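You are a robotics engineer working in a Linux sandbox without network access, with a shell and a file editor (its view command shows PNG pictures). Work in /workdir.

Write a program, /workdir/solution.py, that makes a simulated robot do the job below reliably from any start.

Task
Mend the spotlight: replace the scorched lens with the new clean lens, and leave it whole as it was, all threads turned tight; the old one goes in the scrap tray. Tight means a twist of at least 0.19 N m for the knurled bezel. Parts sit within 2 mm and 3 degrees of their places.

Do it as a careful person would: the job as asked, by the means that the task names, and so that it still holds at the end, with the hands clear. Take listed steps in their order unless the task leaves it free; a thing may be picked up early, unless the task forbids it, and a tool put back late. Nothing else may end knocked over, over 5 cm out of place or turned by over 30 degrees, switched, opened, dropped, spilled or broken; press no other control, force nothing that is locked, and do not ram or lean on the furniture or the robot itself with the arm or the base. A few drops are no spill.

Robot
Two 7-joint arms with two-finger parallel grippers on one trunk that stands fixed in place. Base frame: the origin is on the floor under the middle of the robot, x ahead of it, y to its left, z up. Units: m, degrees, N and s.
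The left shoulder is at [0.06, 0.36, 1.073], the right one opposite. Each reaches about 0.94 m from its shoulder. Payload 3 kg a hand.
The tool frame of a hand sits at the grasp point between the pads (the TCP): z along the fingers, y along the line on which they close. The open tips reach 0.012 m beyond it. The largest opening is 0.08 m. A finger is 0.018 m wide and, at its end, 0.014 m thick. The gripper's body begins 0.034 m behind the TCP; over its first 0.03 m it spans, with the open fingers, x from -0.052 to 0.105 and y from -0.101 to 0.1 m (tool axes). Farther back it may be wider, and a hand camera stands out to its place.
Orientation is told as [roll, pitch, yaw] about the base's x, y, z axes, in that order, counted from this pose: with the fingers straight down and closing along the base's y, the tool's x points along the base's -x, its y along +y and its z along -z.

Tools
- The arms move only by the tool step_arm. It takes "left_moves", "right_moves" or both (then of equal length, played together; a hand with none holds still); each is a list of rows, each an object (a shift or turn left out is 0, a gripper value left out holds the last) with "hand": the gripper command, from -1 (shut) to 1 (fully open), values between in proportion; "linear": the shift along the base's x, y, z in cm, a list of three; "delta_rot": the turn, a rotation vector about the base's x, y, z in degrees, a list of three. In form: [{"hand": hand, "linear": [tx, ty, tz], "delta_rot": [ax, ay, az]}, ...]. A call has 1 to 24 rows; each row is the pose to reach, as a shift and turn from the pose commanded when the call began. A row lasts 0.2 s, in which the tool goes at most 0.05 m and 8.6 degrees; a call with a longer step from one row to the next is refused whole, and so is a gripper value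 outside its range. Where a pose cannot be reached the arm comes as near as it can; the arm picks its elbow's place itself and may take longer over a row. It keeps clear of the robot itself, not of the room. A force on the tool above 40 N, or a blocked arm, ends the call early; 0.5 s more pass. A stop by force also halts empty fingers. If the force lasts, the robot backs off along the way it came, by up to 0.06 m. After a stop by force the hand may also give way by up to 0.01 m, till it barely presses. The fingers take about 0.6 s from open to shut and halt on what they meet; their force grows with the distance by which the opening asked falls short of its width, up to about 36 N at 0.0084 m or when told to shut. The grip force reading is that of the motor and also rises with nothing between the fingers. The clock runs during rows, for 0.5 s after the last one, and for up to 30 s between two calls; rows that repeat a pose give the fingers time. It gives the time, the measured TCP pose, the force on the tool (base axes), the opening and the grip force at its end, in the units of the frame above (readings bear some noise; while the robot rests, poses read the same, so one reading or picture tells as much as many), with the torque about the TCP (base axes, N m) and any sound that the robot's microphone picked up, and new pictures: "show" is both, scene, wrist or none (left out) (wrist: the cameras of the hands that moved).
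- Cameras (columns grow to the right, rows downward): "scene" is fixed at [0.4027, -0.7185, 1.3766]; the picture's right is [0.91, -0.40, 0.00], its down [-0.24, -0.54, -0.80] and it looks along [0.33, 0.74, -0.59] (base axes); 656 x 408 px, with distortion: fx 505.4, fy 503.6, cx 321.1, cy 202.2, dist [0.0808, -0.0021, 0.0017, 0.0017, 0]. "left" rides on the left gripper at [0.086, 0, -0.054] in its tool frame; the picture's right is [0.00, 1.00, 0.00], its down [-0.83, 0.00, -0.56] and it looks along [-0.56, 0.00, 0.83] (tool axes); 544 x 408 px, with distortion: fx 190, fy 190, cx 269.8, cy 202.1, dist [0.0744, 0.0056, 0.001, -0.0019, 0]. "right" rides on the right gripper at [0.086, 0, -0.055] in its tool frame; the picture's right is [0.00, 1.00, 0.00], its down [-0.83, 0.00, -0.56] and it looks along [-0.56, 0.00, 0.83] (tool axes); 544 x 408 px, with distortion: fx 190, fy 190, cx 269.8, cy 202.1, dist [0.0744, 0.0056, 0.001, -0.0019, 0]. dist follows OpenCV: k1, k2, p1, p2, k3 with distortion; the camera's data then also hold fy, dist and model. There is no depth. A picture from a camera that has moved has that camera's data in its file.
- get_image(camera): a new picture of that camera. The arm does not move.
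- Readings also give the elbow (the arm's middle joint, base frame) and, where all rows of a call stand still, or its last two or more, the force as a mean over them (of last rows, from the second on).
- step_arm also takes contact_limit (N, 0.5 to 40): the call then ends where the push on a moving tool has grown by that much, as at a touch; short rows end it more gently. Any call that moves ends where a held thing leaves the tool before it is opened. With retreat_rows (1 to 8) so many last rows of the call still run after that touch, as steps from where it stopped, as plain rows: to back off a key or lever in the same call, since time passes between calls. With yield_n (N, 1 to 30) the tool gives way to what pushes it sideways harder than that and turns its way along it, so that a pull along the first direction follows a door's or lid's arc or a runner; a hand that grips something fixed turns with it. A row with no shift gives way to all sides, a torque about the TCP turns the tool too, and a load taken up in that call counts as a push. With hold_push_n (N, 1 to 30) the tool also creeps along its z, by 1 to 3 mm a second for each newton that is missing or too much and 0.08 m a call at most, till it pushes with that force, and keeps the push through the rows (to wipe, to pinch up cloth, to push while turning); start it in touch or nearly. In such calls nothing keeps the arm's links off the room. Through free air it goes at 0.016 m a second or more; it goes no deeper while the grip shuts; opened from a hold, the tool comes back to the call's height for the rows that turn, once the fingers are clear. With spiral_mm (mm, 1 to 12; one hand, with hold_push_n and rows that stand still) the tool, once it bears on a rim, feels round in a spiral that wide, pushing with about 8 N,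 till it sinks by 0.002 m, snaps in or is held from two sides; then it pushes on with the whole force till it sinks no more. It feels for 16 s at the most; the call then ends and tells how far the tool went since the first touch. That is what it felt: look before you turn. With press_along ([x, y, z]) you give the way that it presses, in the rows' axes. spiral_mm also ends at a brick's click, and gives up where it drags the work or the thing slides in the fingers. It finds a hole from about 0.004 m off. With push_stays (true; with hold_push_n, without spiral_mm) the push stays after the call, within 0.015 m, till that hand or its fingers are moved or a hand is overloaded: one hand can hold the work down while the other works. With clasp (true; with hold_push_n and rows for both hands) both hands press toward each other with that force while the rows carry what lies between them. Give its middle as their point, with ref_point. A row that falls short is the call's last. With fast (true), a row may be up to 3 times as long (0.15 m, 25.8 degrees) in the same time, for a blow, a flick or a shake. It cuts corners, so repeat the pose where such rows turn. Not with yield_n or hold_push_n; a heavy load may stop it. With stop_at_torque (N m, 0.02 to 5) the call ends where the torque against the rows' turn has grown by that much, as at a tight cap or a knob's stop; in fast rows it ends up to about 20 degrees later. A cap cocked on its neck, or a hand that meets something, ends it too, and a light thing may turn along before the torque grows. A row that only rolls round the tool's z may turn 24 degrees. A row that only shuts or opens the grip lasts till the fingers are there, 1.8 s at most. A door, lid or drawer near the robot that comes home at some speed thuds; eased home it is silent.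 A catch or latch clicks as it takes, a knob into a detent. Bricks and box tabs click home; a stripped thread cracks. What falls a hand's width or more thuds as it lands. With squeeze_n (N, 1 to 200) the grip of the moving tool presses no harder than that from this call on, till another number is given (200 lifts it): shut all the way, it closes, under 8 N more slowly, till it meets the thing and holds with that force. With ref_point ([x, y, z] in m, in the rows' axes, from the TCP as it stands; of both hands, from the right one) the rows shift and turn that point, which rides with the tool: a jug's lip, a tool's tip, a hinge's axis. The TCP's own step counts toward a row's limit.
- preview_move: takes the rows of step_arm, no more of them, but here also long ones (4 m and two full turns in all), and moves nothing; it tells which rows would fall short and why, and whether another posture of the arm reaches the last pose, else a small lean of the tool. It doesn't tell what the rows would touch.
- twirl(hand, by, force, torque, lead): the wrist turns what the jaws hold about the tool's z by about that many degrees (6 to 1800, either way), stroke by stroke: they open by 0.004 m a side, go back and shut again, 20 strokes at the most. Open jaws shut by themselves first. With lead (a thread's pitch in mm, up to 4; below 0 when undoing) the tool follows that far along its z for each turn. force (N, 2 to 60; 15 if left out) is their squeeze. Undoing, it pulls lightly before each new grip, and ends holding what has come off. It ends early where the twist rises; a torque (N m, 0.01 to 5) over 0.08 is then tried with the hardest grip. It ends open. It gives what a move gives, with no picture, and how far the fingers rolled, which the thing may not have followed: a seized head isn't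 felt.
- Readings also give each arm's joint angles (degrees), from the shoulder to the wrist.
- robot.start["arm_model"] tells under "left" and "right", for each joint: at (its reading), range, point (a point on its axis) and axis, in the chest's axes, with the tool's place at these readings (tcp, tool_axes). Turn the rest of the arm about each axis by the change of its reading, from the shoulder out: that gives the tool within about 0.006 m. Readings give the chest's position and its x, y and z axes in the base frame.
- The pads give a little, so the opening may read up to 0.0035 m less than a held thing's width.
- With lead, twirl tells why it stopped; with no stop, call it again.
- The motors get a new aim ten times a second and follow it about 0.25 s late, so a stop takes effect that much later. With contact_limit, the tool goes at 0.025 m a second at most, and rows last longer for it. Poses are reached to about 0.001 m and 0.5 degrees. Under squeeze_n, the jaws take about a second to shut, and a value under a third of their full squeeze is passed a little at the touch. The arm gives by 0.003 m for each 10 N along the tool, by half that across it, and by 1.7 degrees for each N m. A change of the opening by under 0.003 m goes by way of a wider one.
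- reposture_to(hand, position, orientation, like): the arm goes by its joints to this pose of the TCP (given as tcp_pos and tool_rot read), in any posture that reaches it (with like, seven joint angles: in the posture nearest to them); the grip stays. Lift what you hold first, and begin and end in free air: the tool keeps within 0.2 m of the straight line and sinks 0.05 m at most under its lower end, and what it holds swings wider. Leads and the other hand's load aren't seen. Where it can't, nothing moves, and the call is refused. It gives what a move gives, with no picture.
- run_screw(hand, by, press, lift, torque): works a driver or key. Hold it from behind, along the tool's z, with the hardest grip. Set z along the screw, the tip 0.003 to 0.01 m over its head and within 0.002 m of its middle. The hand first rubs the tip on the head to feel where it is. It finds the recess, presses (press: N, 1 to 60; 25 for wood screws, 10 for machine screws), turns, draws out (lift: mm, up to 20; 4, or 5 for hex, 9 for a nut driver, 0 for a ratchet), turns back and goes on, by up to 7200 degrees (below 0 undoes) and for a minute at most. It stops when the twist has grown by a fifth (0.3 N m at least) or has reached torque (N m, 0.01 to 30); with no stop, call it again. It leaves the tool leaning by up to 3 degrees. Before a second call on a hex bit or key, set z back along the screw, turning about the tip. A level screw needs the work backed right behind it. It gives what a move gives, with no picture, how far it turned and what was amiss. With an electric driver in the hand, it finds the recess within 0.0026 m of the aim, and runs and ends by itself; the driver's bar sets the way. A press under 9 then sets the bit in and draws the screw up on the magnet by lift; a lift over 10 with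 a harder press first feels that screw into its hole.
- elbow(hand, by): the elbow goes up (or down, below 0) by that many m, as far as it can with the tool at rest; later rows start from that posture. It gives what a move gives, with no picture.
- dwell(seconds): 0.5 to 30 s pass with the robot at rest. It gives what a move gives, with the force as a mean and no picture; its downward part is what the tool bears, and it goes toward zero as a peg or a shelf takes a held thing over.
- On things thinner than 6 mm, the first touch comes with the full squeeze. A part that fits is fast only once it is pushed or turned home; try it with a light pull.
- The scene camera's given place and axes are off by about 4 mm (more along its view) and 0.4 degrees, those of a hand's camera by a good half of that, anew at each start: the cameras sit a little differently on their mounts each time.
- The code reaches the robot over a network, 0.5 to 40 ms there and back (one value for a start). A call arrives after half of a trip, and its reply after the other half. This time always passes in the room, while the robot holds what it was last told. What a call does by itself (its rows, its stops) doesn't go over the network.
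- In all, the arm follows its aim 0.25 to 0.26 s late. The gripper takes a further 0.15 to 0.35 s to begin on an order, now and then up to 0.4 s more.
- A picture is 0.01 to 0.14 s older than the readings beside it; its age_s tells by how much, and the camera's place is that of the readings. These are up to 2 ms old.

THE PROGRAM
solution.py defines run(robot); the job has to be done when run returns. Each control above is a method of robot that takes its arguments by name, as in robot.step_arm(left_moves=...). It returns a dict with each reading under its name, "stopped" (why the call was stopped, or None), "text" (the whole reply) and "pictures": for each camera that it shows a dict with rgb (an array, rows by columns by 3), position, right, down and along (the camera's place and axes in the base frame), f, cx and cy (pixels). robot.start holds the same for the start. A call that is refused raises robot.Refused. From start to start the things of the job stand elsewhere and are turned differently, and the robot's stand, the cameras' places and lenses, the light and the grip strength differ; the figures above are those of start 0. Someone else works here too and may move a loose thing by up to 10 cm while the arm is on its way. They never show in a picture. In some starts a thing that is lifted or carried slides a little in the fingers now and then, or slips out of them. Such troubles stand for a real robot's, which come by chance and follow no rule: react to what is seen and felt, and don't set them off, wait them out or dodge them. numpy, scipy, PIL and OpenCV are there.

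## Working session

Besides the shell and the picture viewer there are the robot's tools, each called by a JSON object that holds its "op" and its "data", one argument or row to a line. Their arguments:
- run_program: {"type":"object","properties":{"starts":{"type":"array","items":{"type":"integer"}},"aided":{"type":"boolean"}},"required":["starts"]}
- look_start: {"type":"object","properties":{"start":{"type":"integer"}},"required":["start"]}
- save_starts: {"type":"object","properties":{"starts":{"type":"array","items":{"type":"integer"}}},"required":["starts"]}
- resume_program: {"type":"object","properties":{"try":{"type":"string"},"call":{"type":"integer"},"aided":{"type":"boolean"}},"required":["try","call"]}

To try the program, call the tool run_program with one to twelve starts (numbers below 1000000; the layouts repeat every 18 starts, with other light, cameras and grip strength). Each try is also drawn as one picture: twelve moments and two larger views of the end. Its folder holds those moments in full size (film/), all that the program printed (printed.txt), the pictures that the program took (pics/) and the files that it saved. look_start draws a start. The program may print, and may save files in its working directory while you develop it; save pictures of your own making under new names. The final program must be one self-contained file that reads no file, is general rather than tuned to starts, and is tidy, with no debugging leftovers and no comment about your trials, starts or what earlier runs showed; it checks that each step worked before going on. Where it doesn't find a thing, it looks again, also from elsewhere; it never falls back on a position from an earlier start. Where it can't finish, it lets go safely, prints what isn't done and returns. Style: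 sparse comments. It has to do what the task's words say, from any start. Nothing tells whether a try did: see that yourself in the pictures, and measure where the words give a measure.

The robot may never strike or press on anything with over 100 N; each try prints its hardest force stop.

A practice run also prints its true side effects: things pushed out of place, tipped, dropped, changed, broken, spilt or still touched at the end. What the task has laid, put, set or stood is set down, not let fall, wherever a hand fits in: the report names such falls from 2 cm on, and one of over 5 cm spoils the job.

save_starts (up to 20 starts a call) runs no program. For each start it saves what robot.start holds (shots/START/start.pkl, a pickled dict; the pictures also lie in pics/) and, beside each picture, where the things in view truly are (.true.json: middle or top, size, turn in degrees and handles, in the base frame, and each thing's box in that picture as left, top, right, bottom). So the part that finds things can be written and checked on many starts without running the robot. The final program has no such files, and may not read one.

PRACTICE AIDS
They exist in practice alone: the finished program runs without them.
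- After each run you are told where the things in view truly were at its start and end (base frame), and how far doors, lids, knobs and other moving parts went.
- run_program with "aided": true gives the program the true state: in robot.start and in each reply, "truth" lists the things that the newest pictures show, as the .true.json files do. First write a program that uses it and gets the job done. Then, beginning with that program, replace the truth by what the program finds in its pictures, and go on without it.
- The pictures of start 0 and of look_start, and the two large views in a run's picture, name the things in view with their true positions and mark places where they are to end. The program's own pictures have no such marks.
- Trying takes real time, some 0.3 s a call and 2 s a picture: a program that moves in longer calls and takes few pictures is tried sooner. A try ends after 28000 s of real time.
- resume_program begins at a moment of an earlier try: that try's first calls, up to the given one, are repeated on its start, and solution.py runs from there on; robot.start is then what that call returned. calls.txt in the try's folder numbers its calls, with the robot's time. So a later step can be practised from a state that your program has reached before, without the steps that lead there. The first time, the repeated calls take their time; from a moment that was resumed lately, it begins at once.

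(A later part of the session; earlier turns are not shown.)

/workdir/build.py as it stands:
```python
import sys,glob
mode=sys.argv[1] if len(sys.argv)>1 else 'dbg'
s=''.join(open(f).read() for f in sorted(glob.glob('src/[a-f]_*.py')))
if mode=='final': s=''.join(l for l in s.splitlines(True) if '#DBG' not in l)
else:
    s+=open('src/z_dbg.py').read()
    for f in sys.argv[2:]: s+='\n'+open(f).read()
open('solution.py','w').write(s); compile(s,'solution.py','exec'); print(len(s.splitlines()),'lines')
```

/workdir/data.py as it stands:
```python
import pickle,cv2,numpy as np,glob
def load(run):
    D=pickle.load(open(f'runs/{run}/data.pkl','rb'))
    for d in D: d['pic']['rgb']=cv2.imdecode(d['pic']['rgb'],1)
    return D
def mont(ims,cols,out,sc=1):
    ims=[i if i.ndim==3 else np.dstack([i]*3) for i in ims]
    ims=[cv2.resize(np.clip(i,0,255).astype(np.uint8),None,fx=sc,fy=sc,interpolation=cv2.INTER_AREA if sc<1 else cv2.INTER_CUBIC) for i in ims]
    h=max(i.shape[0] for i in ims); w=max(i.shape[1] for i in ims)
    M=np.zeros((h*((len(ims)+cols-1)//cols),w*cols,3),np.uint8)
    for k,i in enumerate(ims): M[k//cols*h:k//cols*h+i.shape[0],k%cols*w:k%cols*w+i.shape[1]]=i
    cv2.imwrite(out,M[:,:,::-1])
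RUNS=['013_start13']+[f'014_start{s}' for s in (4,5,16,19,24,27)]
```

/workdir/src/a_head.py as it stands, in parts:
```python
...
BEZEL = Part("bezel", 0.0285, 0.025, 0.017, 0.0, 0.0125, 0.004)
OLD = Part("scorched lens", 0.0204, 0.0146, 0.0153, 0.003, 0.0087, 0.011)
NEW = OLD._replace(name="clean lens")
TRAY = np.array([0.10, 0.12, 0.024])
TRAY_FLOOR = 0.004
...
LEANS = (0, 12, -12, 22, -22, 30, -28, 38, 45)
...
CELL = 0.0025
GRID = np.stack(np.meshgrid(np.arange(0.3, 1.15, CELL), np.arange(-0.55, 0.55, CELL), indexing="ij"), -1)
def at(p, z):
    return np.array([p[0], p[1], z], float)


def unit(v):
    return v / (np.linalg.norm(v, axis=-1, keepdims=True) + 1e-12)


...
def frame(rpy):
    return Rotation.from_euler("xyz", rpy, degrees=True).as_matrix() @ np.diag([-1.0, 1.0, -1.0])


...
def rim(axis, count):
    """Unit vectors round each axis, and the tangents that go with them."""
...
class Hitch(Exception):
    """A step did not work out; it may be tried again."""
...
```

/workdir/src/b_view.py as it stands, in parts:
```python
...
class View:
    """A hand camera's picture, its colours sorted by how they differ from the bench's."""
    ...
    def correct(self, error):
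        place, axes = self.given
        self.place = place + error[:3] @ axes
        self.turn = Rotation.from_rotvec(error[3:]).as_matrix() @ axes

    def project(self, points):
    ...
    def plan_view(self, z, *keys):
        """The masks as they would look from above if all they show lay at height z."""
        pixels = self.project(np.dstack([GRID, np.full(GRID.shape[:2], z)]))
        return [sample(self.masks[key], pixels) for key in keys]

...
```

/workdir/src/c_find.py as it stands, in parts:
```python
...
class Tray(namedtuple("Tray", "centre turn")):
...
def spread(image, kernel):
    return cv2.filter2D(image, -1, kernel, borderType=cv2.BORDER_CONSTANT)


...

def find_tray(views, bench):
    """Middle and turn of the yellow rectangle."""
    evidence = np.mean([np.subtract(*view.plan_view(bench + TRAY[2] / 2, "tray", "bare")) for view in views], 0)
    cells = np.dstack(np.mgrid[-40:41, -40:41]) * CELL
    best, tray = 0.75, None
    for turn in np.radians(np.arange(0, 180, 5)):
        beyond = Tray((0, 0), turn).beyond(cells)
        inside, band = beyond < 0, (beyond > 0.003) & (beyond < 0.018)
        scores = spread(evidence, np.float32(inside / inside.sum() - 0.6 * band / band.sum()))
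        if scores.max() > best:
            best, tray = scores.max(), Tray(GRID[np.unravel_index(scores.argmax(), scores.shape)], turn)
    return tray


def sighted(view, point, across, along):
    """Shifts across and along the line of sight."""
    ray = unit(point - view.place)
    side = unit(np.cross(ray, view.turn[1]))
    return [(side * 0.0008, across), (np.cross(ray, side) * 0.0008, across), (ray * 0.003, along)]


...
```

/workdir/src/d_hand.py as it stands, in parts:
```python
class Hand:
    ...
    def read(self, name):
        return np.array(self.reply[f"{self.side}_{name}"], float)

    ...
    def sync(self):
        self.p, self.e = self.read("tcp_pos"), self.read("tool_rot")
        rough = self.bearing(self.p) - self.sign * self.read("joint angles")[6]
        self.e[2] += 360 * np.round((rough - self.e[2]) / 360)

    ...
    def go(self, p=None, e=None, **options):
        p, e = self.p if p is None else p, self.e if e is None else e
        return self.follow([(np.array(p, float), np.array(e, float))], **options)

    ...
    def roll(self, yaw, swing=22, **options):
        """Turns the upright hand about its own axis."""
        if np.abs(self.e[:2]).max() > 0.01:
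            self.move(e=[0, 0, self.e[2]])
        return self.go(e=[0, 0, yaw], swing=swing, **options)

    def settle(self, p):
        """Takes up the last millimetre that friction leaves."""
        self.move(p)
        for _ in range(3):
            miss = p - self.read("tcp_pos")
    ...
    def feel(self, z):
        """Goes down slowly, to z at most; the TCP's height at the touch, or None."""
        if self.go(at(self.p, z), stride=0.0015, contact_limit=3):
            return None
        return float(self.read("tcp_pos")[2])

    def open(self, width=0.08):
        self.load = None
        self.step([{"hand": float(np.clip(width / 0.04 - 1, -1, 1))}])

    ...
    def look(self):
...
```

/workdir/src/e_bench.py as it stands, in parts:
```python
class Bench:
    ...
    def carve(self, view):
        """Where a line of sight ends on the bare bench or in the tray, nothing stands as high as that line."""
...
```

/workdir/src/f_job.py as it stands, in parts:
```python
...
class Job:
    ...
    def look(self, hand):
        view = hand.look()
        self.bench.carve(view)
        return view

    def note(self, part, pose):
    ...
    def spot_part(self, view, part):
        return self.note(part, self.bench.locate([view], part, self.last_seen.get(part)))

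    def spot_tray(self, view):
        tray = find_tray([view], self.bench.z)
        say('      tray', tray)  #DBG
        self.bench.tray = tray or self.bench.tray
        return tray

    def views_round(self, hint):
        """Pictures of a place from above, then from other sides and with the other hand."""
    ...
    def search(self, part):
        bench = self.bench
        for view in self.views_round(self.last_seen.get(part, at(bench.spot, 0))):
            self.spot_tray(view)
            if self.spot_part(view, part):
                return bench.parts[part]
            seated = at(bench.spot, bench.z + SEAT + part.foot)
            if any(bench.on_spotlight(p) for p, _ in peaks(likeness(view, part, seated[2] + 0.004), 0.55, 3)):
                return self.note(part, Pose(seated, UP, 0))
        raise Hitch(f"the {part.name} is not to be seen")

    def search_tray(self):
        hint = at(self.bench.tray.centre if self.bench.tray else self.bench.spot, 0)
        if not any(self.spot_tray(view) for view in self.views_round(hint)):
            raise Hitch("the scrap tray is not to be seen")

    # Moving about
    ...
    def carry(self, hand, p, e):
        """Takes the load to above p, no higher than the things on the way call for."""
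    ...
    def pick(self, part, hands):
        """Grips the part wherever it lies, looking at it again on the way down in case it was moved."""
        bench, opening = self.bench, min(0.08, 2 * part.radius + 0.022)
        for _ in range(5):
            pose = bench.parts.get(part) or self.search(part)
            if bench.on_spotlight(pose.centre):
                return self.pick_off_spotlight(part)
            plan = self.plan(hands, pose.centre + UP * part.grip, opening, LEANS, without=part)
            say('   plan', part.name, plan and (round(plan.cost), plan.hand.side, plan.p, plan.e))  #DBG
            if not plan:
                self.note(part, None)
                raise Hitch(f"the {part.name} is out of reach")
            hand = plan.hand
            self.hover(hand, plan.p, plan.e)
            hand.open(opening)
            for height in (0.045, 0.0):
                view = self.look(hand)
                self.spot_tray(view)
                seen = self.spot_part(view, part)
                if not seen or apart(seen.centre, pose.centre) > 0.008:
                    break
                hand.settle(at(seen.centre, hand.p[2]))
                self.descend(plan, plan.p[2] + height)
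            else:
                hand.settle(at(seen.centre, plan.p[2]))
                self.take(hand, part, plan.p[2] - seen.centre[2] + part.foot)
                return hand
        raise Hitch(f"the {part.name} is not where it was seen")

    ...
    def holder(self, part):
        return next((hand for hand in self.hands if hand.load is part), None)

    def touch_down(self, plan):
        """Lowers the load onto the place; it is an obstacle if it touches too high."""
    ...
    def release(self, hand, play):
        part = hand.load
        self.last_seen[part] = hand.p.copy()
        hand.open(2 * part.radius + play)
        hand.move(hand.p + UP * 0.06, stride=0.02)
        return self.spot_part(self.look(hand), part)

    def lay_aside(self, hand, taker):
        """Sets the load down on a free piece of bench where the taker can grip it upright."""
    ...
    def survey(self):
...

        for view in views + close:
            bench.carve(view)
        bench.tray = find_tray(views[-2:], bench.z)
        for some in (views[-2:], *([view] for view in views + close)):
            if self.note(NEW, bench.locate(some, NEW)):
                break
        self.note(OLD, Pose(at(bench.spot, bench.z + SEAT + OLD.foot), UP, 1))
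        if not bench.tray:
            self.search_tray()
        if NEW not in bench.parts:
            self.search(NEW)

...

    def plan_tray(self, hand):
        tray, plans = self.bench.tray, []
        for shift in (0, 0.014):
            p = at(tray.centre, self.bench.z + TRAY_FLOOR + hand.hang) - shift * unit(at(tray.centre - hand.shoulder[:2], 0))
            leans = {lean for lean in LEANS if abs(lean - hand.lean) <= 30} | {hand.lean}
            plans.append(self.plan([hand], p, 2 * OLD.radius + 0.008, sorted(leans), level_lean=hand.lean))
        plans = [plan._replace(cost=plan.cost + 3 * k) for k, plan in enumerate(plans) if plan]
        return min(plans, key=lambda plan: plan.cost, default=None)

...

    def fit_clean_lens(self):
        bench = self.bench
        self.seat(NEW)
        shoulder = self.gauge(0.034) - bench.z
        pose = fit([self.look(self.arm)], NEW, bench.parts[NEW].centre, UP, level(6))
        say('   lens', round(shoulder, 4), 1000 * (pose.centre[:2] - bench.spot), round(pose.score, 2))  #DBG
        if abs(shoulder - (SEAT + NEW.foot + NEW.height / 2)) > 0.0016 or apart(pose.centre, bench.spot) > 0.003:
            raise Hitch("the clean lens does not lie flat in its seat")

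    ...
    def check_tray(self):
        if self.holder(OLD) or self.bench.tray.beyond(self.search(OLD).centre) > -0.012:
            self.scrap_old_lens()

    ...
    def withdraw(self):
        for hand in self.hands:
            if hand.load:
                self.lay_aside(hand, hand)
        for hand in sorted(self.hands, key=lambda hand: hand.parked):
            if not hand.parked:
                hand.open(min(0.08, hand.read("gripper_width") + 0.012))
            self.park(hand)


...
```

```bash
cd /workdir && grep -n "^8[0-9] \|^9[0-6] \|^12[6-9] \|^13[0-3] \|^20[6-9] \|^21[0-9] " runs/017_start27/moves.txt | cut -c1-330; grep truth runs/017_start27/log.txt | grep -o "^\[[0-9 .]*\]\|'scorc', [^)]*" | paste - - | awk 'NR>8' | cut -c1-80 | head -70
```

```text
101:80 r 116.3 8  {'contact_limit': 4} [ 0.7646 -0.1099  0.8366] [  0.    0.  178.1] F [-0.2 -0.3  0.2] Mz 0.01 w 0.0799 
102:81 r 117.0 1   [ 0.7646 -0.1099  0.8368] [  0.    0.  178.1] F [-0.3 -0.5 -0.2] Mz 0.03 w 0.0799 
103:82 r 118.9 1 -1 {'squeeze_n': 25} [ 0.7646 -0.11    0.8367] [  0.    0.  178.1] F [0.2 0.  0. ] Mz -0.01 w 0.041 
105:83 r 123.2 18   [ 0.6259 -0.1846  0.7899] [  0.2   0.  167.1] F [-0.5 -0.9 -1.3] Mz 0.0 w 0.041 
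106:84 r 124.1 2  {'show': 'wrist'} [ 0.626  -0.1845  0.7897] [  0.2  -0.1 167.1] F [ 0.1 -0.3 -0.1] Mz -0.03 w 0.041 
109:85 r 125.7 4  {'contact_limit': 4} [ 0.6279 -0.1851  0.775 ] [  0.2  -0.1 167.1] F [0.3 0.1 0.2] Mz -0.01 w 0.041 
110:86 r 128.3 19  {'contact_limit': 3} [ 0.6274 -0.1849  0.7629] [  0.2  -0.1 167.1] F [ 0.   0.1 -0.5] Mz 0.01 w 0.041 ["stopped in row 10 (right hand): the force on the tool changed by as much as was asked; the commanded pose now lies on the row's li"]
111:87 r 129.2 2  {'show': 'wrist'} [ 0.6274 -0.1849  0.7629] [  0.2  -0.1 167.1] F [-0.8 -0.4  0.6] Mz -0.01 w 0.041 
114:88 r 131.1 5   [ 0.6275 -0.1842  0.8751] [  0.3  -0.1 167.1] F [ 0.   0.4 -0.6] Mz 0.01 w 0.041 
115:89 r 135.4 19   [ 0.6351 -0.1833  0.8743] [-0.1  0.1 17.7] F [ 0.5  0.  -1. ] Mz -0.03 w 0.041 
116:90 r 136.3 2  {'show': 'wrist'} [ 0.6351 -0.1836  0.8741] [-0.1  0.1 17. ] F [-0.7  0.9 -0.9] Mz -0.02 w 0.041 
120:91 r 138.6 6   [ 0.6299 -0.1841  0.7903] [-0.1  0.1 17.1] F [ 0.4 -0.2  0. ] Mz 0.01 w 0.041 
121:92 r 139.5 2  {'show': 'wrist'} [ 0.6299 -0.1841  0.7907] [-0.1  0.1 17. ] F [ 0.2 -0.7 -0.3] Mz 0.0 w 0.041 
125:93 r 141.0 3   [ 0.6172 -0.1855  0.7786] [ 0.   0.2 17.5] F [-0.5 -0.6 -0.9] Mz 0.02 w 0.041 
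126:94 r 141.9 2  {'show': 'wrist'} [ 0.6174 -0.1856  0.7784] [ 0.   0.2 17.5] F [-0.2 -0.6  0.3] Mz 0.02 w 0.041 
129:95 r 143.6 4   [ 0.6176 -0.1844  0.8739] [ 0.   0.3 17.5] F [ 0.   0.1 -0.8] Mz -0.03 w 0.0408 
130:96 r 144.3 1   [ 0.6177 -0.184   0.8739] [ 0.   0.2 17.5] F [ 0.1  0.4 -0.1] Mz 0.0 w 0.0408 
196:126 r 183.4 4   [ 0.6165 -0.1857  0.8743] [-0.2  0.2 17.4] F [ 0.4 -0.4 -0.2] Mz -0.03 w 0.0403 
197:127 r 184.1 1   [ 0.6167 -0.1853  0.8743] [-0.2  0.1 17.5] F [-1.5  0.5  0.1] Mz 0.0 w 0.0403 
198:128 r 185.1 2  {'show': 'wrist'} [ 0.6166 -0.1853  0.8743] [-0.2  0.1 17.5] F [-0.2 -0.2 -0.6] Mz 0.0 w 0.0403 
202:129 r 187.3 6   [ 0.6264 -0.1849  0.7894] [-0.2  0.1 17. ] F [ 0.1 -0.5  1.2] Mz 0.02 w 0.031 
203:130 r 188.0 2  {'show': 'wrist'} [ 0.6264 -0.1847  0.7899] [-0.2  0.1 17.1] F [ 0.1  1.  -0.7] Mz -0.04 w 0.0 ['stopped in row 1 (right hand): the held thing left the tool; the commanded pose is now the measured one']
205:131 r 189.3 1 1.0  [ 0.6263 -0.1847  0.7899] [-0.2  0.1 17.1] F [-0.6 -0.2  0.4] Mz 0.01 w 0.08 
206:132 r 190.6 4   [ 0.6263 -0.1849  0.8744] [-0.2  0.1 17.1] F [ 0.  -0.2  0. ] Mz 0.0 w 0.08 
207:133 r 191.6 2   [ 0.6259 -0.1847  0.9291] [-0.2  0.1 17.1] F [-0.5 -0.4 -0.4] Mz -0.04 w 0.08 
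357:206 r 289.6 6   [ 0.6271 -0.1842  0.7908] [ 0.   0.2 17.2] F [ 0.3  0.1 -0.1] Mz -0.02 w 0.0408 
358:207 r 290.5 2  {'show': 'wrist'} [ 0.6273 -0.1845  0.7913] [ 0.   0.2 17.2] F [ 0.4 -0.2  0.1] Mz -0.01 w 0.0408 
363:208 r 294.9 16   [ 0.7879 -0.2269  0.7758] [-0.1  0.3 60.5] F [ 0.2  0.8 -0.1] Mz 0.0 w 0.0309 
364:209 r 296.1 2  {'show': 'wrist'} [ 0.788  -0.2266  0.7754] [ 0.   0.2 60.4] F [ 0.  -0.4 -1.4] Mz -0.03 w 0.0001 ['stopped in row 2 (right hand): the held thing left the tool; the commanded pose is now the measured one']
366:210 r 297.6 1 1.0  [ 0.788  -0.2266  0.7754] [ 0.   0.2 60.4] F [-1.1  0.1  0.2] Mz 0.02 w 0.0799 
367:211 r 298.4 1 1.0  [ 0.788  -0.2266  0.7754] [ 0.   0.2 60.4] F [ 0.5 -0.5 -1. ] Mz -0.01 w 0.0799 
368:212 r 299.8 4   [ 0.7875 -0.2263  0.875 ] [-0.1  0.2 60.4] F [ 0.2 -0.6 -0.3] Mz -0.02 w 0.0799 
369:213 r 302.8 12   [ 0.4184 -0.4524  1.0548] [ 0.1  0.  -0.1] F [ 0.  -0.1  0.7] Mz 0.02 w 0.0799 
[74 109.3]	'scorc', [0.765, -0.11, 0.827], 0
[84 124.1]	'scorc', [0.626, -0.185, 0.78], 0
[87 129.2]	'scorc', [0.628, -0.185, 0.753], 0
[90 136.3]	'scorc', [0.635, -0.184, 0.864], 0
[92 139.5]	'scorc', [0.63, -0.184, 0.781], 0
[94 141.9]	'scorc', [0.617, -0.186, 0.769], 0
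[97 145.3]	'scorc', [0.618, -0.184, 0.864], 0
[99 148.4]	'scorc', [0.627, -0.185, 0.781], 0
[101 150.7]	'scorc', [0.618, -0.185, 0.769], 0
[104 155.4]	'scorc', [0.617, -0.186, 0.753], 0
[107 158.9]	'scorc', [0.616, -0.185, 0.864], 0
[109 162.2]	'scorc', [0.626, -0.184, 0.78], 1
[111 164.5]	'scorc', [0.617, -0.185, 0.768], 0
[114 167.8]	'scorc', [0.618, -0.184, 0.863], 0
[116 170.8]	'scorc', [0.626, -0.185, 0.777], 0
[118 173.1]	'scorc', [0.617, -0.185, 0.764], 0
[121 176.4]	'scorc', [0.617, -0.186, 0.861], 0
[123 179.5]	'scorc', [0.627, -0.185, 0.777], 0
[125 181.8]	'scorc', [0.617, -0.185, 0.765], 0
[128 185.1]	'scorc', [0.616, -0.186, 0.861], 0
[134 192.5]	'scorc', [0.626, -0.185, 0.753], 0
[137 196.6]	'scorc', [0.626, -0.185, 0.753], 0
[142 203.5]	'scorc', [0.626, -0.185, 0.753], 0
[149 212.4]	'scorc', [0.631, -0.178, 0.781], 0
[151 214.9]	'scorc', [0.617, -0.186, 0.78], 0
[154 220.1]	'scorc', [0.618, -0.186, 0.753], 0
[157 224.5]	'scorc', [0.617, -0.182, 0.866], 0
[159 227.7]	'scorc', [0.626, -0.185, 0.781], 0
[161 229.9]	'scorc', [0.617, -0.185, 0.768], 0
[164 233.2]	'scorc', [0.617, -0.185, 0.865], 0
[166 236.4]	'scorc', [0.626, -0.185, 0.781], 0
[168 238.6]	'scorc', [0.617, -0.185, 0.769], 0
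[171 243.4]	'scorc', [0.617, -0.185, 0.753], 0
[174 246.9]	'scorc', [0.617, -0.183, 0.864], 0
[176 249.9]	'scorc', [0.627, -0.185, 0.78], 0
[178 252.1]	'scorc', [0.617, -0.185, 0.768], 0
[181 255.4]	'scorc', [0.617, -0.184, 0.864], 0
[183 258.7]	'scorc', [0.628, -0.185, 0.781], 0
[185 260.9]	'scorc', [0.618, -0.185, 0.768], 0
[188 265.5]	'scorc', [0.617, -0.186, 0.753], 0
[191 268.9]	'scorc', [0.617, -0.185, 0.865], 0
[193 273.5]	'scorc', [0.628, -0.184, 0.781], 0
[195 275.7]	'scorc', [0.617, -0.184, 0.768], 0
[198 279.0]	'scorc', [0.616, -0.184, 0.866], 0
[200 282.0]	'scorc', [0.627, -0.185, 0.78], 0
[202 284.2]	'scorc', [0.617, -0.185, 0.768], 0
[205 287.4]	'scorc', [0.617, -0.185, 0.865], 0
[207 290.5]	'scorc', [0.627, -0.185, 0.781], 0
```

```bash
cd /workdir && cat > tl2.py <<'EOF'
from data import *
import time,json
np.set_printoptions(suppress=True,precision=4,linewidth=200)
exec(''.join(open(f'src/{n}.py').read() for n in ('a_head','b_view','c_find','e_bench')))
def say(*a): pass
BYNAME={p.name:p for p in (BEZEL,OLD,NEW)}
PART={'knurled bezel':BEZEL,'scorched lens':OLD,'clean lens':NEW}
def views(r,tags=None):
    D=[d for d in load(r) if tags is None or d['tag'] in tags]
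    for d in D:
        d['T']={x['name']:x for x in d['truth'] or []}
        d['v']=View(d['pic'],d['hue'],d['tcp'],frame(d['rot']),float(d['w']),BYNAME.get(d['load'])); d['v'].correct(d['err'])
    return D
def draw(d,part,poses,half=60,sc=4):
    v=d['v']; o=(v.project(poses[0].centre)-half).astype(int); o=np.clip(o,0,[544-2*half,408-2*half])
    im=cv2.resize(d['pic']['rgb'][o[1]:o[1]+2*half,o[0]:o[0]+2*half],None,fx=sc,fy=sc,interpolation=cv2.INTER_CUBIC); im=cv2.convertScaleAbs(im,alpha=1.4)
    for f,col in zip(poses,((255,0,0),(0,0,255),(255,255,255))):
        out=rim(f.axis,60)[0]
        for r,h in ((part.radius,part.height/2),(part.radius,-part.height/2),(part.inner,part.height/2+part.rise)):
            for u in (v.project(f.centre+r*out+h*f.axis)-o+.5)*sc-.5: cv2.circle(im,tuple(int(round(x)) for x in u),1,col,-1)
    return im
EOF
python - <<'EOF'
import re
s=open('src/c_find.py').read()
old=s[s.index('def find_tray'):s.index('def sighted')]
new='''def tray_marks(view, bench):
    """Where a picture shows yellow at the heights of both the tray's foot and its rim, and where it shows bench."""
    foot, top = (view.plan_view(bench + z, "tray", "bare") for z in (0, TRAY[2]))
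    return np.minimum(foot[0], top[0]), np.maximum(foot[1], top[1])


def find_tray(views, bench):
    """Middle and turn of the yellow rectangle."""
    evidence = np.mean([np.subtract(*tray_marks(view, bench)) for view in views], 0)
    cells = np.dstack(np.mgrid[-40:41, -40:41]) * CELL
    best, tray = 0.75, None
    for turn in np.radians(np.arange(0, 180, 5)):
        beyond = Tray((0, 0), turn).beyond(cells)
        inside, band = beyond < 0, (beyond > 0.003) & (beyond < 0.018)
        scores = spread(evidence, np.float32(inside / inside.sum() - 0.6 * band / band.sum()))
        if scores.max() > best:
            best, tray = scores.max(), Tray(GRID[np.unravel_index(scores.argmax(), scores.shape)], turn)
    return tray


def tray_moved(view, tray, bench):
    yellow, bare = tray_marks(view, bench)
    beyond = tray.beyond(GRID)
    return (bare[beyond < -0.008].sum() + yellow[(beyond > 0.008) & (beyond < 0.1)].sum()) * CELL ** 2 > 0.0005


'''
open('src/c_find.py','w').write(s.replace(old,new))
EOF
cat > t7.py <<'EOF'
from tl2 import *
D=views('017_start27')
ims=[]
for d in D[:26]:
    t=d['T'].get('scrap tray')
    if not t: continue
    v=d['v']; tr=find_tray([v],.7398); true=Tray(np.array(t['centre'][:2]),1.83)
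    y,b=tray_marks(v,.7398); be=true.beyond(GRID)
    print(d['tag'],d['cam'],d['tcp'][2].round(3),tr and ((1000*(tr.centre-true.centre)).round(1),np.degrees(tr.turn).round()),'wrong cm2',(b[be<-.008].sum()*CELL**2*1e4).round(1),(y[(be>.008)&(be<.1)].sum()*CELL**2*1e4).round(1),'yellow in',y[be<0].mean().round(2),[tray_moved(v,Tray(true.centre+s,1.83),.7398) for s in ([.02,0],[-.02,0],[0,.02],[0,-.02])])
    if d['tag'] in (84,87,90,94): ims+= [d['pic']['rgb'],np.dstack([v.masks['tray'],v.masks['bare'],v.masks['seen']])*255]
print(t)
mont(ims,4,'tmp/a.png',.7)
EOF
python t7.py
```

```text
3 left 1.033 (array([ 0. , -1.5]), np.float64(105.0)) wrong cm2 0.0 0.0 yellow in 0.47 [np.True_, np.True_, np.True_, np.True_]
4 right 1.032 (array([ 0. , -1.5]), np.float64(105.0)) wrong cm2 0.0 0.0 yellow in 0.93 [np.True_, np.True_, np.True_, np.True_]
7 right 0.916 None wrong cm2 0.0 0.0 yellow in 0.24 [np.True_, np.True_, np.True_, np.False_]
11 right 0.866 (array([5., 1.]), np.float64(100.0)) wrong cm2 1.8 0.0 yellow in 0.59 [np.True_, np.True_, np.True_, np.True_]
13 right 0.866 (array([2.5, 1. ]), np.float64(100.0)) wrong cm2 0.0 0.0 yellow in 0.76 [np.True_, np.True_, np.True_, np.True_]
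15 right 0.866 None wrong cm2 0.0 0.0 yellow in 0.13 [np.True_, np.True_, np.False_, np.False_]
17 right 0.866 (array([ 2.5, -1.5]), np.float64(105.0)) wrong cm2 0.0 0.0 yellow in 0.76 [np.True_, np.True_, np.True_, np.True_]
69 right 0.772 None wrong cm2 0.0 0.0 yellow in 0.19 [np.False_, np.False_, np.False_, np.False_]
74 right 0.817 (array([5. , 3.5]), np.float64(100.0)) wrong cm2 0.0 0.0 yellow in 0.7 [np.True_, np.True_, np.True_, np.True_]
84 right 0.79 None wrong cm2 0.0 0.0 yellow in 0.38 [np.True_, np.True_, np.True_, np.True_]
87 right 0.763 None wrong cm2 0.0 0.0 yellow in 0.21 [np.True_, np.True_, np.True_, np.True_]
90 right 0.874 (array([2.5, 1. ]), np.float64(105.0)) wrong cm2 0.0 0.0 yellow in 0.92 [np.True_, np.True_, np.True_, np.True_]
92 right 0.791 (array([5., 1.]), np.float64(105.0)) wrong cm2 0.0 0.0 yellow in 0.45 [np.True_, np.True_, np.True_, np.True_]
94 right 0.778 None wrong cm2 0.8 0.0 yellow in 0.24 [np.True_, np.True_, np.True_, np.True_]
97 right 0.874 (array([2.5, 1. ]), np.float64(105.0)) wrong cm2 0.0 0.0 yellow in 0.83 [np.True_, np.True_, np.True_, np.True_]
99 right 0.791 (array([5., 1.]), np.float64(105.0)) wrong cm2 0.0 0.0 yellow in 0.43 [np.True_, np.True_, np.True_, np.True_]
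101 right 0.779 None wrong cm2 0.5 0.0 yellow in 0.26 [np.True_, np.True_, np.True_, np.True_]
104 right 0.763 None wrong cm2 2.3 0.0 yellow in 0.14 [np.False_, np.True_, np.True_, np.True_]
107 right 0.874 (array([2.5, 1. ]), np.float64(105.0)) wrong cm2 0.0 0.0 yellow in 0.81 [np.True_, np.True_, np.True_, np.True_]
109 right 0.79 (array([5., 1.]), np.float64(105.0)) wrong cm2 0.0 0.0 yellow in 0.41 [np.True_, np.True_, np.True_, np.True_]
111 right 0.778 None wrong cm2 1.1 0.0 yellow in 0.23 [np.True_, np.True_, np.True_, np.True_]
114 right 0.876 (array([2.5, 1. ]), np.float64(105.0)) wrong cm2 0.0 0.0 yellow in 0.84 [np.True_, np.True_, np.True_, np.True_]
116 right 0.791 (array([5., 1.]), np.float64(105.0)) wrong cm2 0.0 0.0 yellow in 0.42 [np.True_, np.True_, np.True_, np.True_]
118 right 0.777 None wrong cm2 1.0 0.0 yellow in 0.23 [np.True_, np.True_, np.True_, np.True_]
121 right 0.874 (array([2.5, 1. ]), np.float64(105.0)) wrong cm2 0.0 0.0 yellow in 0.83 [np.True_, np.True_, np.True_, np.True_]
123 right 0.79 (array([5., 1.]), np.float64(105.0)) wrong cm2 0.0 0.0 yellow in 0.41 [np.True_, np.True_, np.True_, np.True_]
{'name': 'scrap tray', 'centre': [0.625, -0.186, 0.752], 'size': [0.1, 0.12, 0.024], 'yaw': -76.0, 'tilt': 0, 'foot_top_z': [0.74, 0.764]}
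```

View /workdir/tmp/a.png

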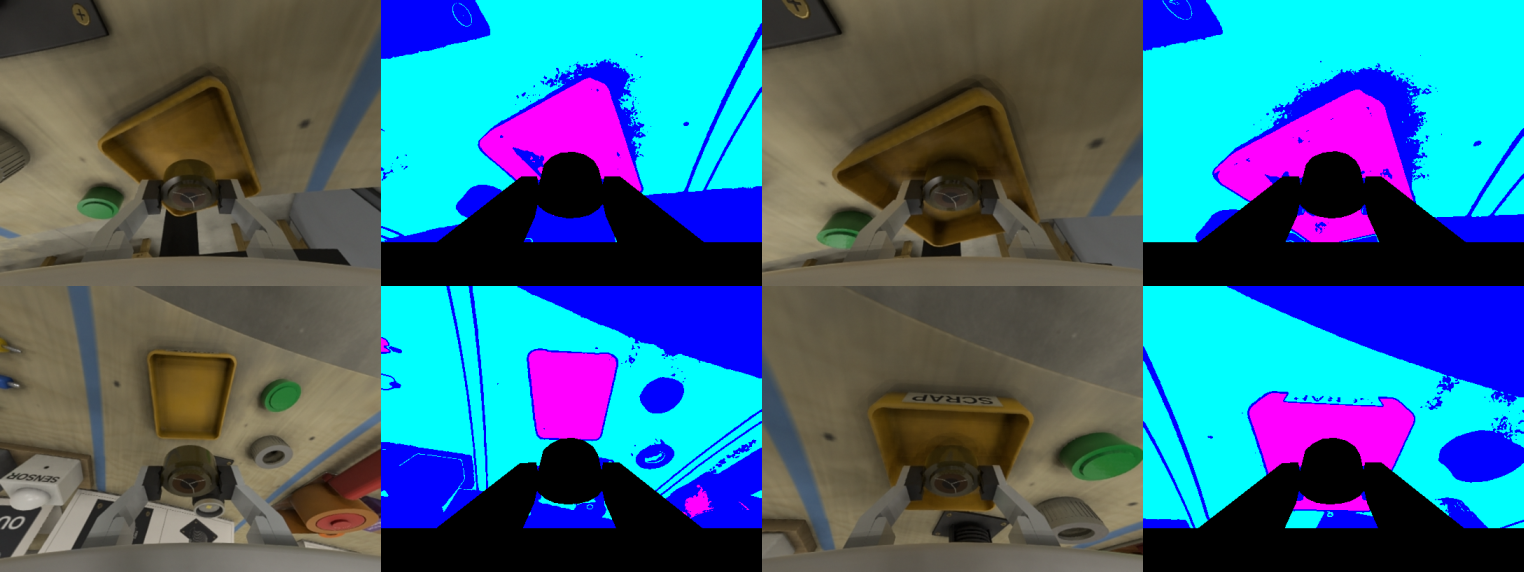

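```bash
cd /workdir && python - <<'EOF'
def rep(f,a,b,n=1):
    s=open(f).read(); assert s.count(a)>=1,(f,a); assert n==0 or s.count(a)==n,(f,a,s.count(a)); open(f,'w').write(s.replace(a,b))
c='src/c_find.py'; j='src/f_job.py'; h='src/d_hand.py'
rep(c,'''    return np.minimum(foot[0], top[0]), np.maximum(foot[1], top[1])
''','''    steep = np.linalg.norm(GRID - view.place[:2], axis=-1) < 2.5 * (view.place[2] - bench - TRAY[2])
    return np.minimum(foot[0], top[0]) * steep, np.maximum(foot[1], top[1]) * steep
''')
rep(j,'''        view = hand.look()
        self.bench.carve(view)
        return view
''','''        bench, view = self.bench, hand.look()
        bench.carve(view)
        if not bench.tray or tray_moved(view, bench.tray, bench.z):
            self.last_seen["tray"] = bench.tray.centre if bench.tray else self.last_seen.get("tray", bench.spot)
            bench.tray = find_tray([view], bench.z)
            say('      tray', bench.tray)  #DBG
        return view
''')
rep(j,'''    def spot_tray(self, view):
        tray = find_tray([view], self.bench.z)
        say('      tray', tray)  #DBG
        self.bench.tray = tray or self.bench.tray
        return tray

''','')
rep(j,'''            self.spot_tray(view)
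            if self.spot_part(view, part):''','''            if self.spot_part(view, part):''')
rep(j,'''    def search_tray(self):
        hint = at(self.bench.tray.centre if self.bench.tray else self.bench.spot, 0)
        if not any(self.spot_tray(view) for view in self.views_round(hint)):
            raise Hitch("the scrap tray is not to be seen")
''','''    def tray(self):
        hint = at(self.last_seen.get("tray", self.bench.spot), 0)
        if not self.bench.tray and not any(self.bench.tray for _ in self.views_round(hint)):
            raise Hitch("the scrap tray is not to be seen")
        return self.bench.tray
''')
rep(j,'''                view = self.look(hand)
                self.spot_tray(view)
                seen = self.spot_part(view, part)
''','''                seen = self.spot_part(self.look(hand), part)
''')
rep(j,'''            view = self.look(hand)
            self.spot_tray(view)
            below''','''            view = self.look(hand)
            below''')
rep(j,'''        if not bench.tray:
            self.search_tray()
''','''        self.tray()
''')
s=open(j).read()
old=s[s.index('    def plan_tray'):s.index('    def fit_clean_lens')]
rep(j,old,'''    def plan_tray(self, hand, tray):
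        plans = []
        for shift in (0, 0.014):
            p = at(tray.centre, self.bench.z + TRAY_FLOOR + hand.hang) - shift * unit(at(tray.centre - hand.shoulder[:2], 0))
            leans = {lean for lean in LEANS if abs(lean - hand.lean) <= 30} | {hand.lean}
            plans.append(self.plan([hand], p, 2 * OLD.radius + 0.008, sorted(leans), level_lean=hand.lean))
        plans = [plan._replace(cost=plan.cost + 3 * k) for k, plan in enumerate(plans) if plan]
        return min(plans, key=lambda plan: plan.cost, default=None)

    def in_tray(self, pose):
        return self.tray().beyond(pose.centre) < -0.012

    def scrap_old_lens(self):
        hand = self.holder(OLD) or self.pick(OLD, self.hands)
        for _ in range(4):
            tray = self.tray()
            plan = self.plan_tray(hand, tray)
            say('   plan tray', plan and (round(plan.cost), plan.hand.side, plan.p, plan.e))  #DBG
            if not plan:
                other = self.hands[hand is self.arm]
                self.lay_aside(hand, other)
                hand = self.pick(OLD, [other])
                continue
            self.carry(hand, plan.p, plan.e)
            self.look(hand)
            if self.bench.tray is tray:
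                self.touch_down(plan)
                if not self.in_tray(self.release(hand, 0.008) or self.search(OLD)):
                    raise Hitch("the scorched lens is not in the tray")
                return
        raise Hitch("the scrap tray is not where it was seen")

''')
rep(j,'''        if self.holder(OLD) or self.bench.tray.beyond(self.search(OLD).centre) > -0.012:''','''        if self.holder(OLD) or not self.in_tray(self.search(OLD)):''')
rep(j,'''            if hand.load:
                self.lay_aside(hand, hand)
''','''            if hand.load:
                try:
                    self.lay_aside(hand, hand)
                except Hitch:
                    hand.feel(self.bench.z + hand.hang - 0.005)
''')
rep(h,'''        return self.go(e=[0, 0, yaw], swing=swing, **options)
''','''        try:
            return self.go(e=[0, 0, yaw], swing=swing, **options)
        except self.robot.Refused:
            self.sync()
            return self.go(e=[0, 0, yaw], **options)
''')
EOF
python build.py
```

```text
1078 lines
```

{"op": "run_program", "data": {
  "starts": [27,22],
  "aided": true
}}

```text
start 27: the program ran to its end; ended at 319 s after 227 calls; force stops 0; side effects: none; picture: runs/018_start27/film.png
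truly, at the start (base frame, m): clean lens middle [0.583, -0.069, 0.749], turned 173.0 degrees; knurled bezel middle [0.765, -0.11, 0.825], turned -90.0 degrees; scorched lens middle [0.765, -0.11, 0.827], turned -90.0 degrees; scrap top [0.625, -0.186, 0.744], turned -76.0 degrees; yellow plug middle [0.629, -0.402, 0.746], turned -90.0 degrees; red plug middle [0.585, -0.459, 0.746], turned -90.0 degrees; blue plug middle [0.673, -0.414, 0.746], turned -90.0 degrees; glow paint jar middle [0.67, 0.28, 0.767], turned -90.0 degrees; red tape gun middle [0.734, 0.156, 0.769], turned 2.0 degrees; scrap tray middle [0.625, -0.186, 0.752], turned -76.0 degrees; green plug middle [0.717, -0.452, 0.746], turned -90.0 degrees; cobweb pack middle [0.77, 0.28, 0.758], turned -2.0 degrees
truly, at the end (base frame, m): clean lens middle [0.765, -0.11, 0.827], turned 174.0 degrees; knurled bezel middle [0.765, -0.11, 0.825], turned 7.0 degrees; scorched lens middle [0.627, -0.187, 0.753], turned -93.0 degrees; scrap top [0.625, -0.186, 0.744], turned -76.0 degrees; red plug middle [0.585, -0.459, 0.746], turned -90.0 degrees; wall kit carton back bottom flap middle [0.626, 0.45, 0.751], turned to 0.0 degrees (shut 90.0, open 0.0); wall kit carton right bottom flap middle [0.63, 0.42, 0.744], turned to -0.0 degrees (shut 90.0, open 0.0); yellow plug middle [0.629, -0.402, 0.746], turned -90.0 degrees; blue plug middle [0.673, -0.414, 0.746], turned -90.0 degrees; wall kit carton front bottom flap middle [0.626, 0.6, 0.742], turned to 0.0 degrees (shut 90.0, open 0.0); wall kit carton left bottom flap middle [0.63, 0.63, 0.748], turned to 0.0 degrees (shut 90.0, open 0.0); glow paint jar middle [0.67, 0.28, 0.767], turned -90.0 degrees; wall kit carton back wall middle [0.715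, 0.45, 0.751], turned to 178.0 degrees (shut 90.0, open 0.0); green plug middle [0.717, -0.452, 0.746], turned -90.0 degrees; wall kit carton right wall middle [0.715, 0.42, 0.744], turned to 2.0 degrees (shut 90.0, open 0.0)
truly, parts that move: wall kit carton right bottom flap turns from 90 (shut) to 0 (open) degrees: -0 at the start, -0 to -0 on the way, -0 at the end; wall kit carton right wall turns from 90 (shut) to 0 (open) degrees: 2 at the start, 2 to 2 on the way, 2 at the end; wall kit carton back bottom flap turns from 90 (shut) to 0 (open) degrees: 0 at the start, 0 to 0 on the way, 0 at the end; wall kit carton back wall turns from 90 (shut) to 0 (open) degrees: 178 at the start, 178 to 178 on the way, 178 at the end; wall kit carton front bottom flap turns from 90 (shut) to 0 (open) degrees: 0 at the start, 0 to 0 on the way, 0 at the end; wall kit carton left bottom flap turns from 90 (shut) to 0 (open) degrees: 0 at the start, 0 to 0 on the way, 0 at the end
Done: the clean lens is in, the bezel is tight and the scorched lens is in the tray.

start 22: the program ran to its end; ended at 357 s after 256 calls; force stops 0; side effects: none; picture: runs/018_start22/film.png
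truly, at the start (base frame, m): clean lens middle [0.878, 0.083, 0.749], turned -73.0 degrees; knurled bezel middle [0.765, -0.01, 0.825], turned -90.0 degrees; scorched lens middle [0.765, -0.01, 0.827], turned -90.0 degrees; scrap top [0.691, -0.176, 0.744], turned -96.0 degrees; yellow plug middle [0.629, -0.302, 0.746], turned -90.0 degrees; scrap tray middle [0.691, -0.176, 0.752], turned -96.0 degrees; blue plug middle [0.673, -0.314, 0.746], turned -90.0 degrees; red plug middle [0.585, -0.359, 0.746], turned -90.0 degrees; green plug middle [0.717, -0.352, 0.746], turned -90.0 degrees; red tape gun middle [0.734, 0.256, 0.769], turned 2.0 degrees; glow paint jar middle [0.67, 0.38, 0.767], turned -90.0 degrees; cobweb pack middle [0.77, 0.38, 0.758], turned -2.0 degrees
truly, at the end (base frame, m): clean lens middle [0.765, -0.01, 0.827], turned -79.0 degrees; knurled bezel middle [0.765, -0.01, 0.825], turned 37.0 degrees; scorched lens middle [0.693, -0.175, 0.753], turned -100.0 degrees; scrap top [0.691, -0.175, 0.744], turned -96.0 degrees; red plug middle [0.585, -0.359, 0.746], turned -90.0 degrees; yellow plug middle [0.629, -0.302, 0.746], turned -90.0 degrees; blue plug middle [0.673, -0.314, 0.746], turned -90.0 degrees; green plug middle [0.717, -0.352, 0.746], turned -90.0 degrees
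truly, parts that move: wall kit carton right bottom flap turns from 90 (shut) to 0 (open) degrees: -0 at the start, -0 to -0 on the way, -0 at the end; wall kit carton right wall turns from 90 (shut) to 0 (open) degrees: 2 at the start, 2 to 2 on the way, 2 at the end; wall kit carton back bottom flap turns from 90 (shut) to 0 (open) degrees: 0 at the start, 0 to 0 on the way, 0 at the end; wall kit carton back wall turns from 90 (shut) to 0 (open) degrees: 178 at the start, 178 to 178 on the way, 178 at the end
Done: the clean lens is in, the bezel is tight and the scorched lens is in the tray.
```

```bash
cd /workdir && for s in 27 22; do echo "--- $s"; grep -v "truth\|cand" runs/018_start$s/log.txt | cut -c1-190; done
```

```text
--- 27
[0 0] == find the spotlight, the clean lens and the tray
[4 5.2]    spotlight [ 0.7628 -0.1108  0.8239]
[24 35.3]    calibrated 0.7398 [ 0.7647 -0.1097] [-0.0951  0.4894  1.5341 -2.2734 -0.2683 -0.162 ]
[24 35.3] == take the bezel off
[65 96.7]    aside bezel 1 [ 0.685  -0.02    0.7563] [  0.       0.     168.5423] [-38, -42, 393, -40, -37, -39, -32, -41]
[72 108.3] == put the scorched lens in the scrap tray
[82 119.8]    plan tray (4, 'right', array([ 0.625 , -0.1875,  0.7635]), array([  0.    ,   0.    , 166.9751]))
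[89 131.8]       tray Tray(centre=array([ 0.625 , -0.1875]), turn=np.float64(1.8325957145940461))
[92 138.3] == put the clean lens in
[92 138.3]    plan clean lens (0, 'right', array([ 0.5818, -0.0699,  0.7595]), array([ 0.    ,  0.    , 19.0633]))
[111 163.8]    in hand clean lens [ 0.4262 -0.0008  0.5435] 0.2 0.49
[116 174.3]    seat clean lens -0.5 [ 0.0518 -0.4621 -0.545 ]
[124 184.7]    lens 0.094 [ 0.4533 -0.0857] 0.58
[124 184.7] == screw the bezel on tight
[124 184.7]    plan bezel (0, 'right', array([ 0.6826, -0.0262,  0.7563]), array([ 0.    ,  0.    , -1.8039]))
[133 196.8]    plan bezel (1, 'right', array([0.6236, 0.0162, 0.7563]), array([ 0.    ,  0.    , 53.7156]))
[153 223.6]    in hand bezel [0.223  0.0006 0.3205] 0.4 0.56
[161 233.3]    seat bezel -0.1 [ 0.6207 -0.1039 -0.1202]
[222 312.2]    screwed 1083.0522988435869 0.1
[222 312.2] == see that the scorched lens is still in the tray
--- 22
[0 0] == find the spotlight, the clean lens and the tray
[4 3.9]    spotlight [ 0.7645 -0.0096  0.8233]
[23 32.9]    calibrated 0.74 [ 0.7649 -0.0102] [-1.2648  0.7061  1.5893 -1.4794 -1.2208 -1.0896]
[23 32.9] == take the bezel off
[74 100.3]    aside bezel 0 [0.65   0.025  0.7565] [  0.       0.     203.1309] [-43, -43, -41, -41, -45, -40, -43, -43]
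[81 112.1] == put the scorched lens in the scrap tray
[91 123.8]    plan tray (5, 'right', array([ 0.6925, -0.175 ,  0.7637]), array([  0.    ,   0.    , 186.3155]))
[98 136.5] == put the clean lens in
[98 136.5]    plan clean lens (288, 'left', array([0.874 , 0.0832, 0.7627]), array([   0.    ,   38.    , -158.7655]))
[115 164.3]    aside clean lens 0 [ 0.6175 -0.0625  0.7657] [   0.       38.     -167.1336] [-26, -11, -33, -32, -16, -22, -14, 216]
[123 180.3]    plan clean lens (0, 'right', array([ 0.617 , -0.0646,  0.7597]), array([  0.    ,   0.    , -12.0586]))
[145 213.7]    in hand clean lens [0.3232 0.0045 0.4118] 0.2 0.52
[153 223.5]    seat clean lens -0.7 [ 0.0903 -0.0935 -0.7096]
[164 236.1]    lens 0.0937 [ 0.2205 -0.6618] 0.58
[164 236.1] == screw the bezel on tight
[164 236.1]    plan bezel (0, 'right', array([0.649 , 0.0253, 0.7565]), array([  0.    ,   0.    , -16.8032]))
[177 255.6]    in hand bezel [ 0.132  -0.      0.1902] 0.1 0.56
[186 266.0]    seat bezel -0.4 [ 0.3827  0.0725 -0.3907]
[251 349.1]    screwed 1081.5970807699355 -0.1
[251 349.1] == see that the scorched lens is still in the tray
```

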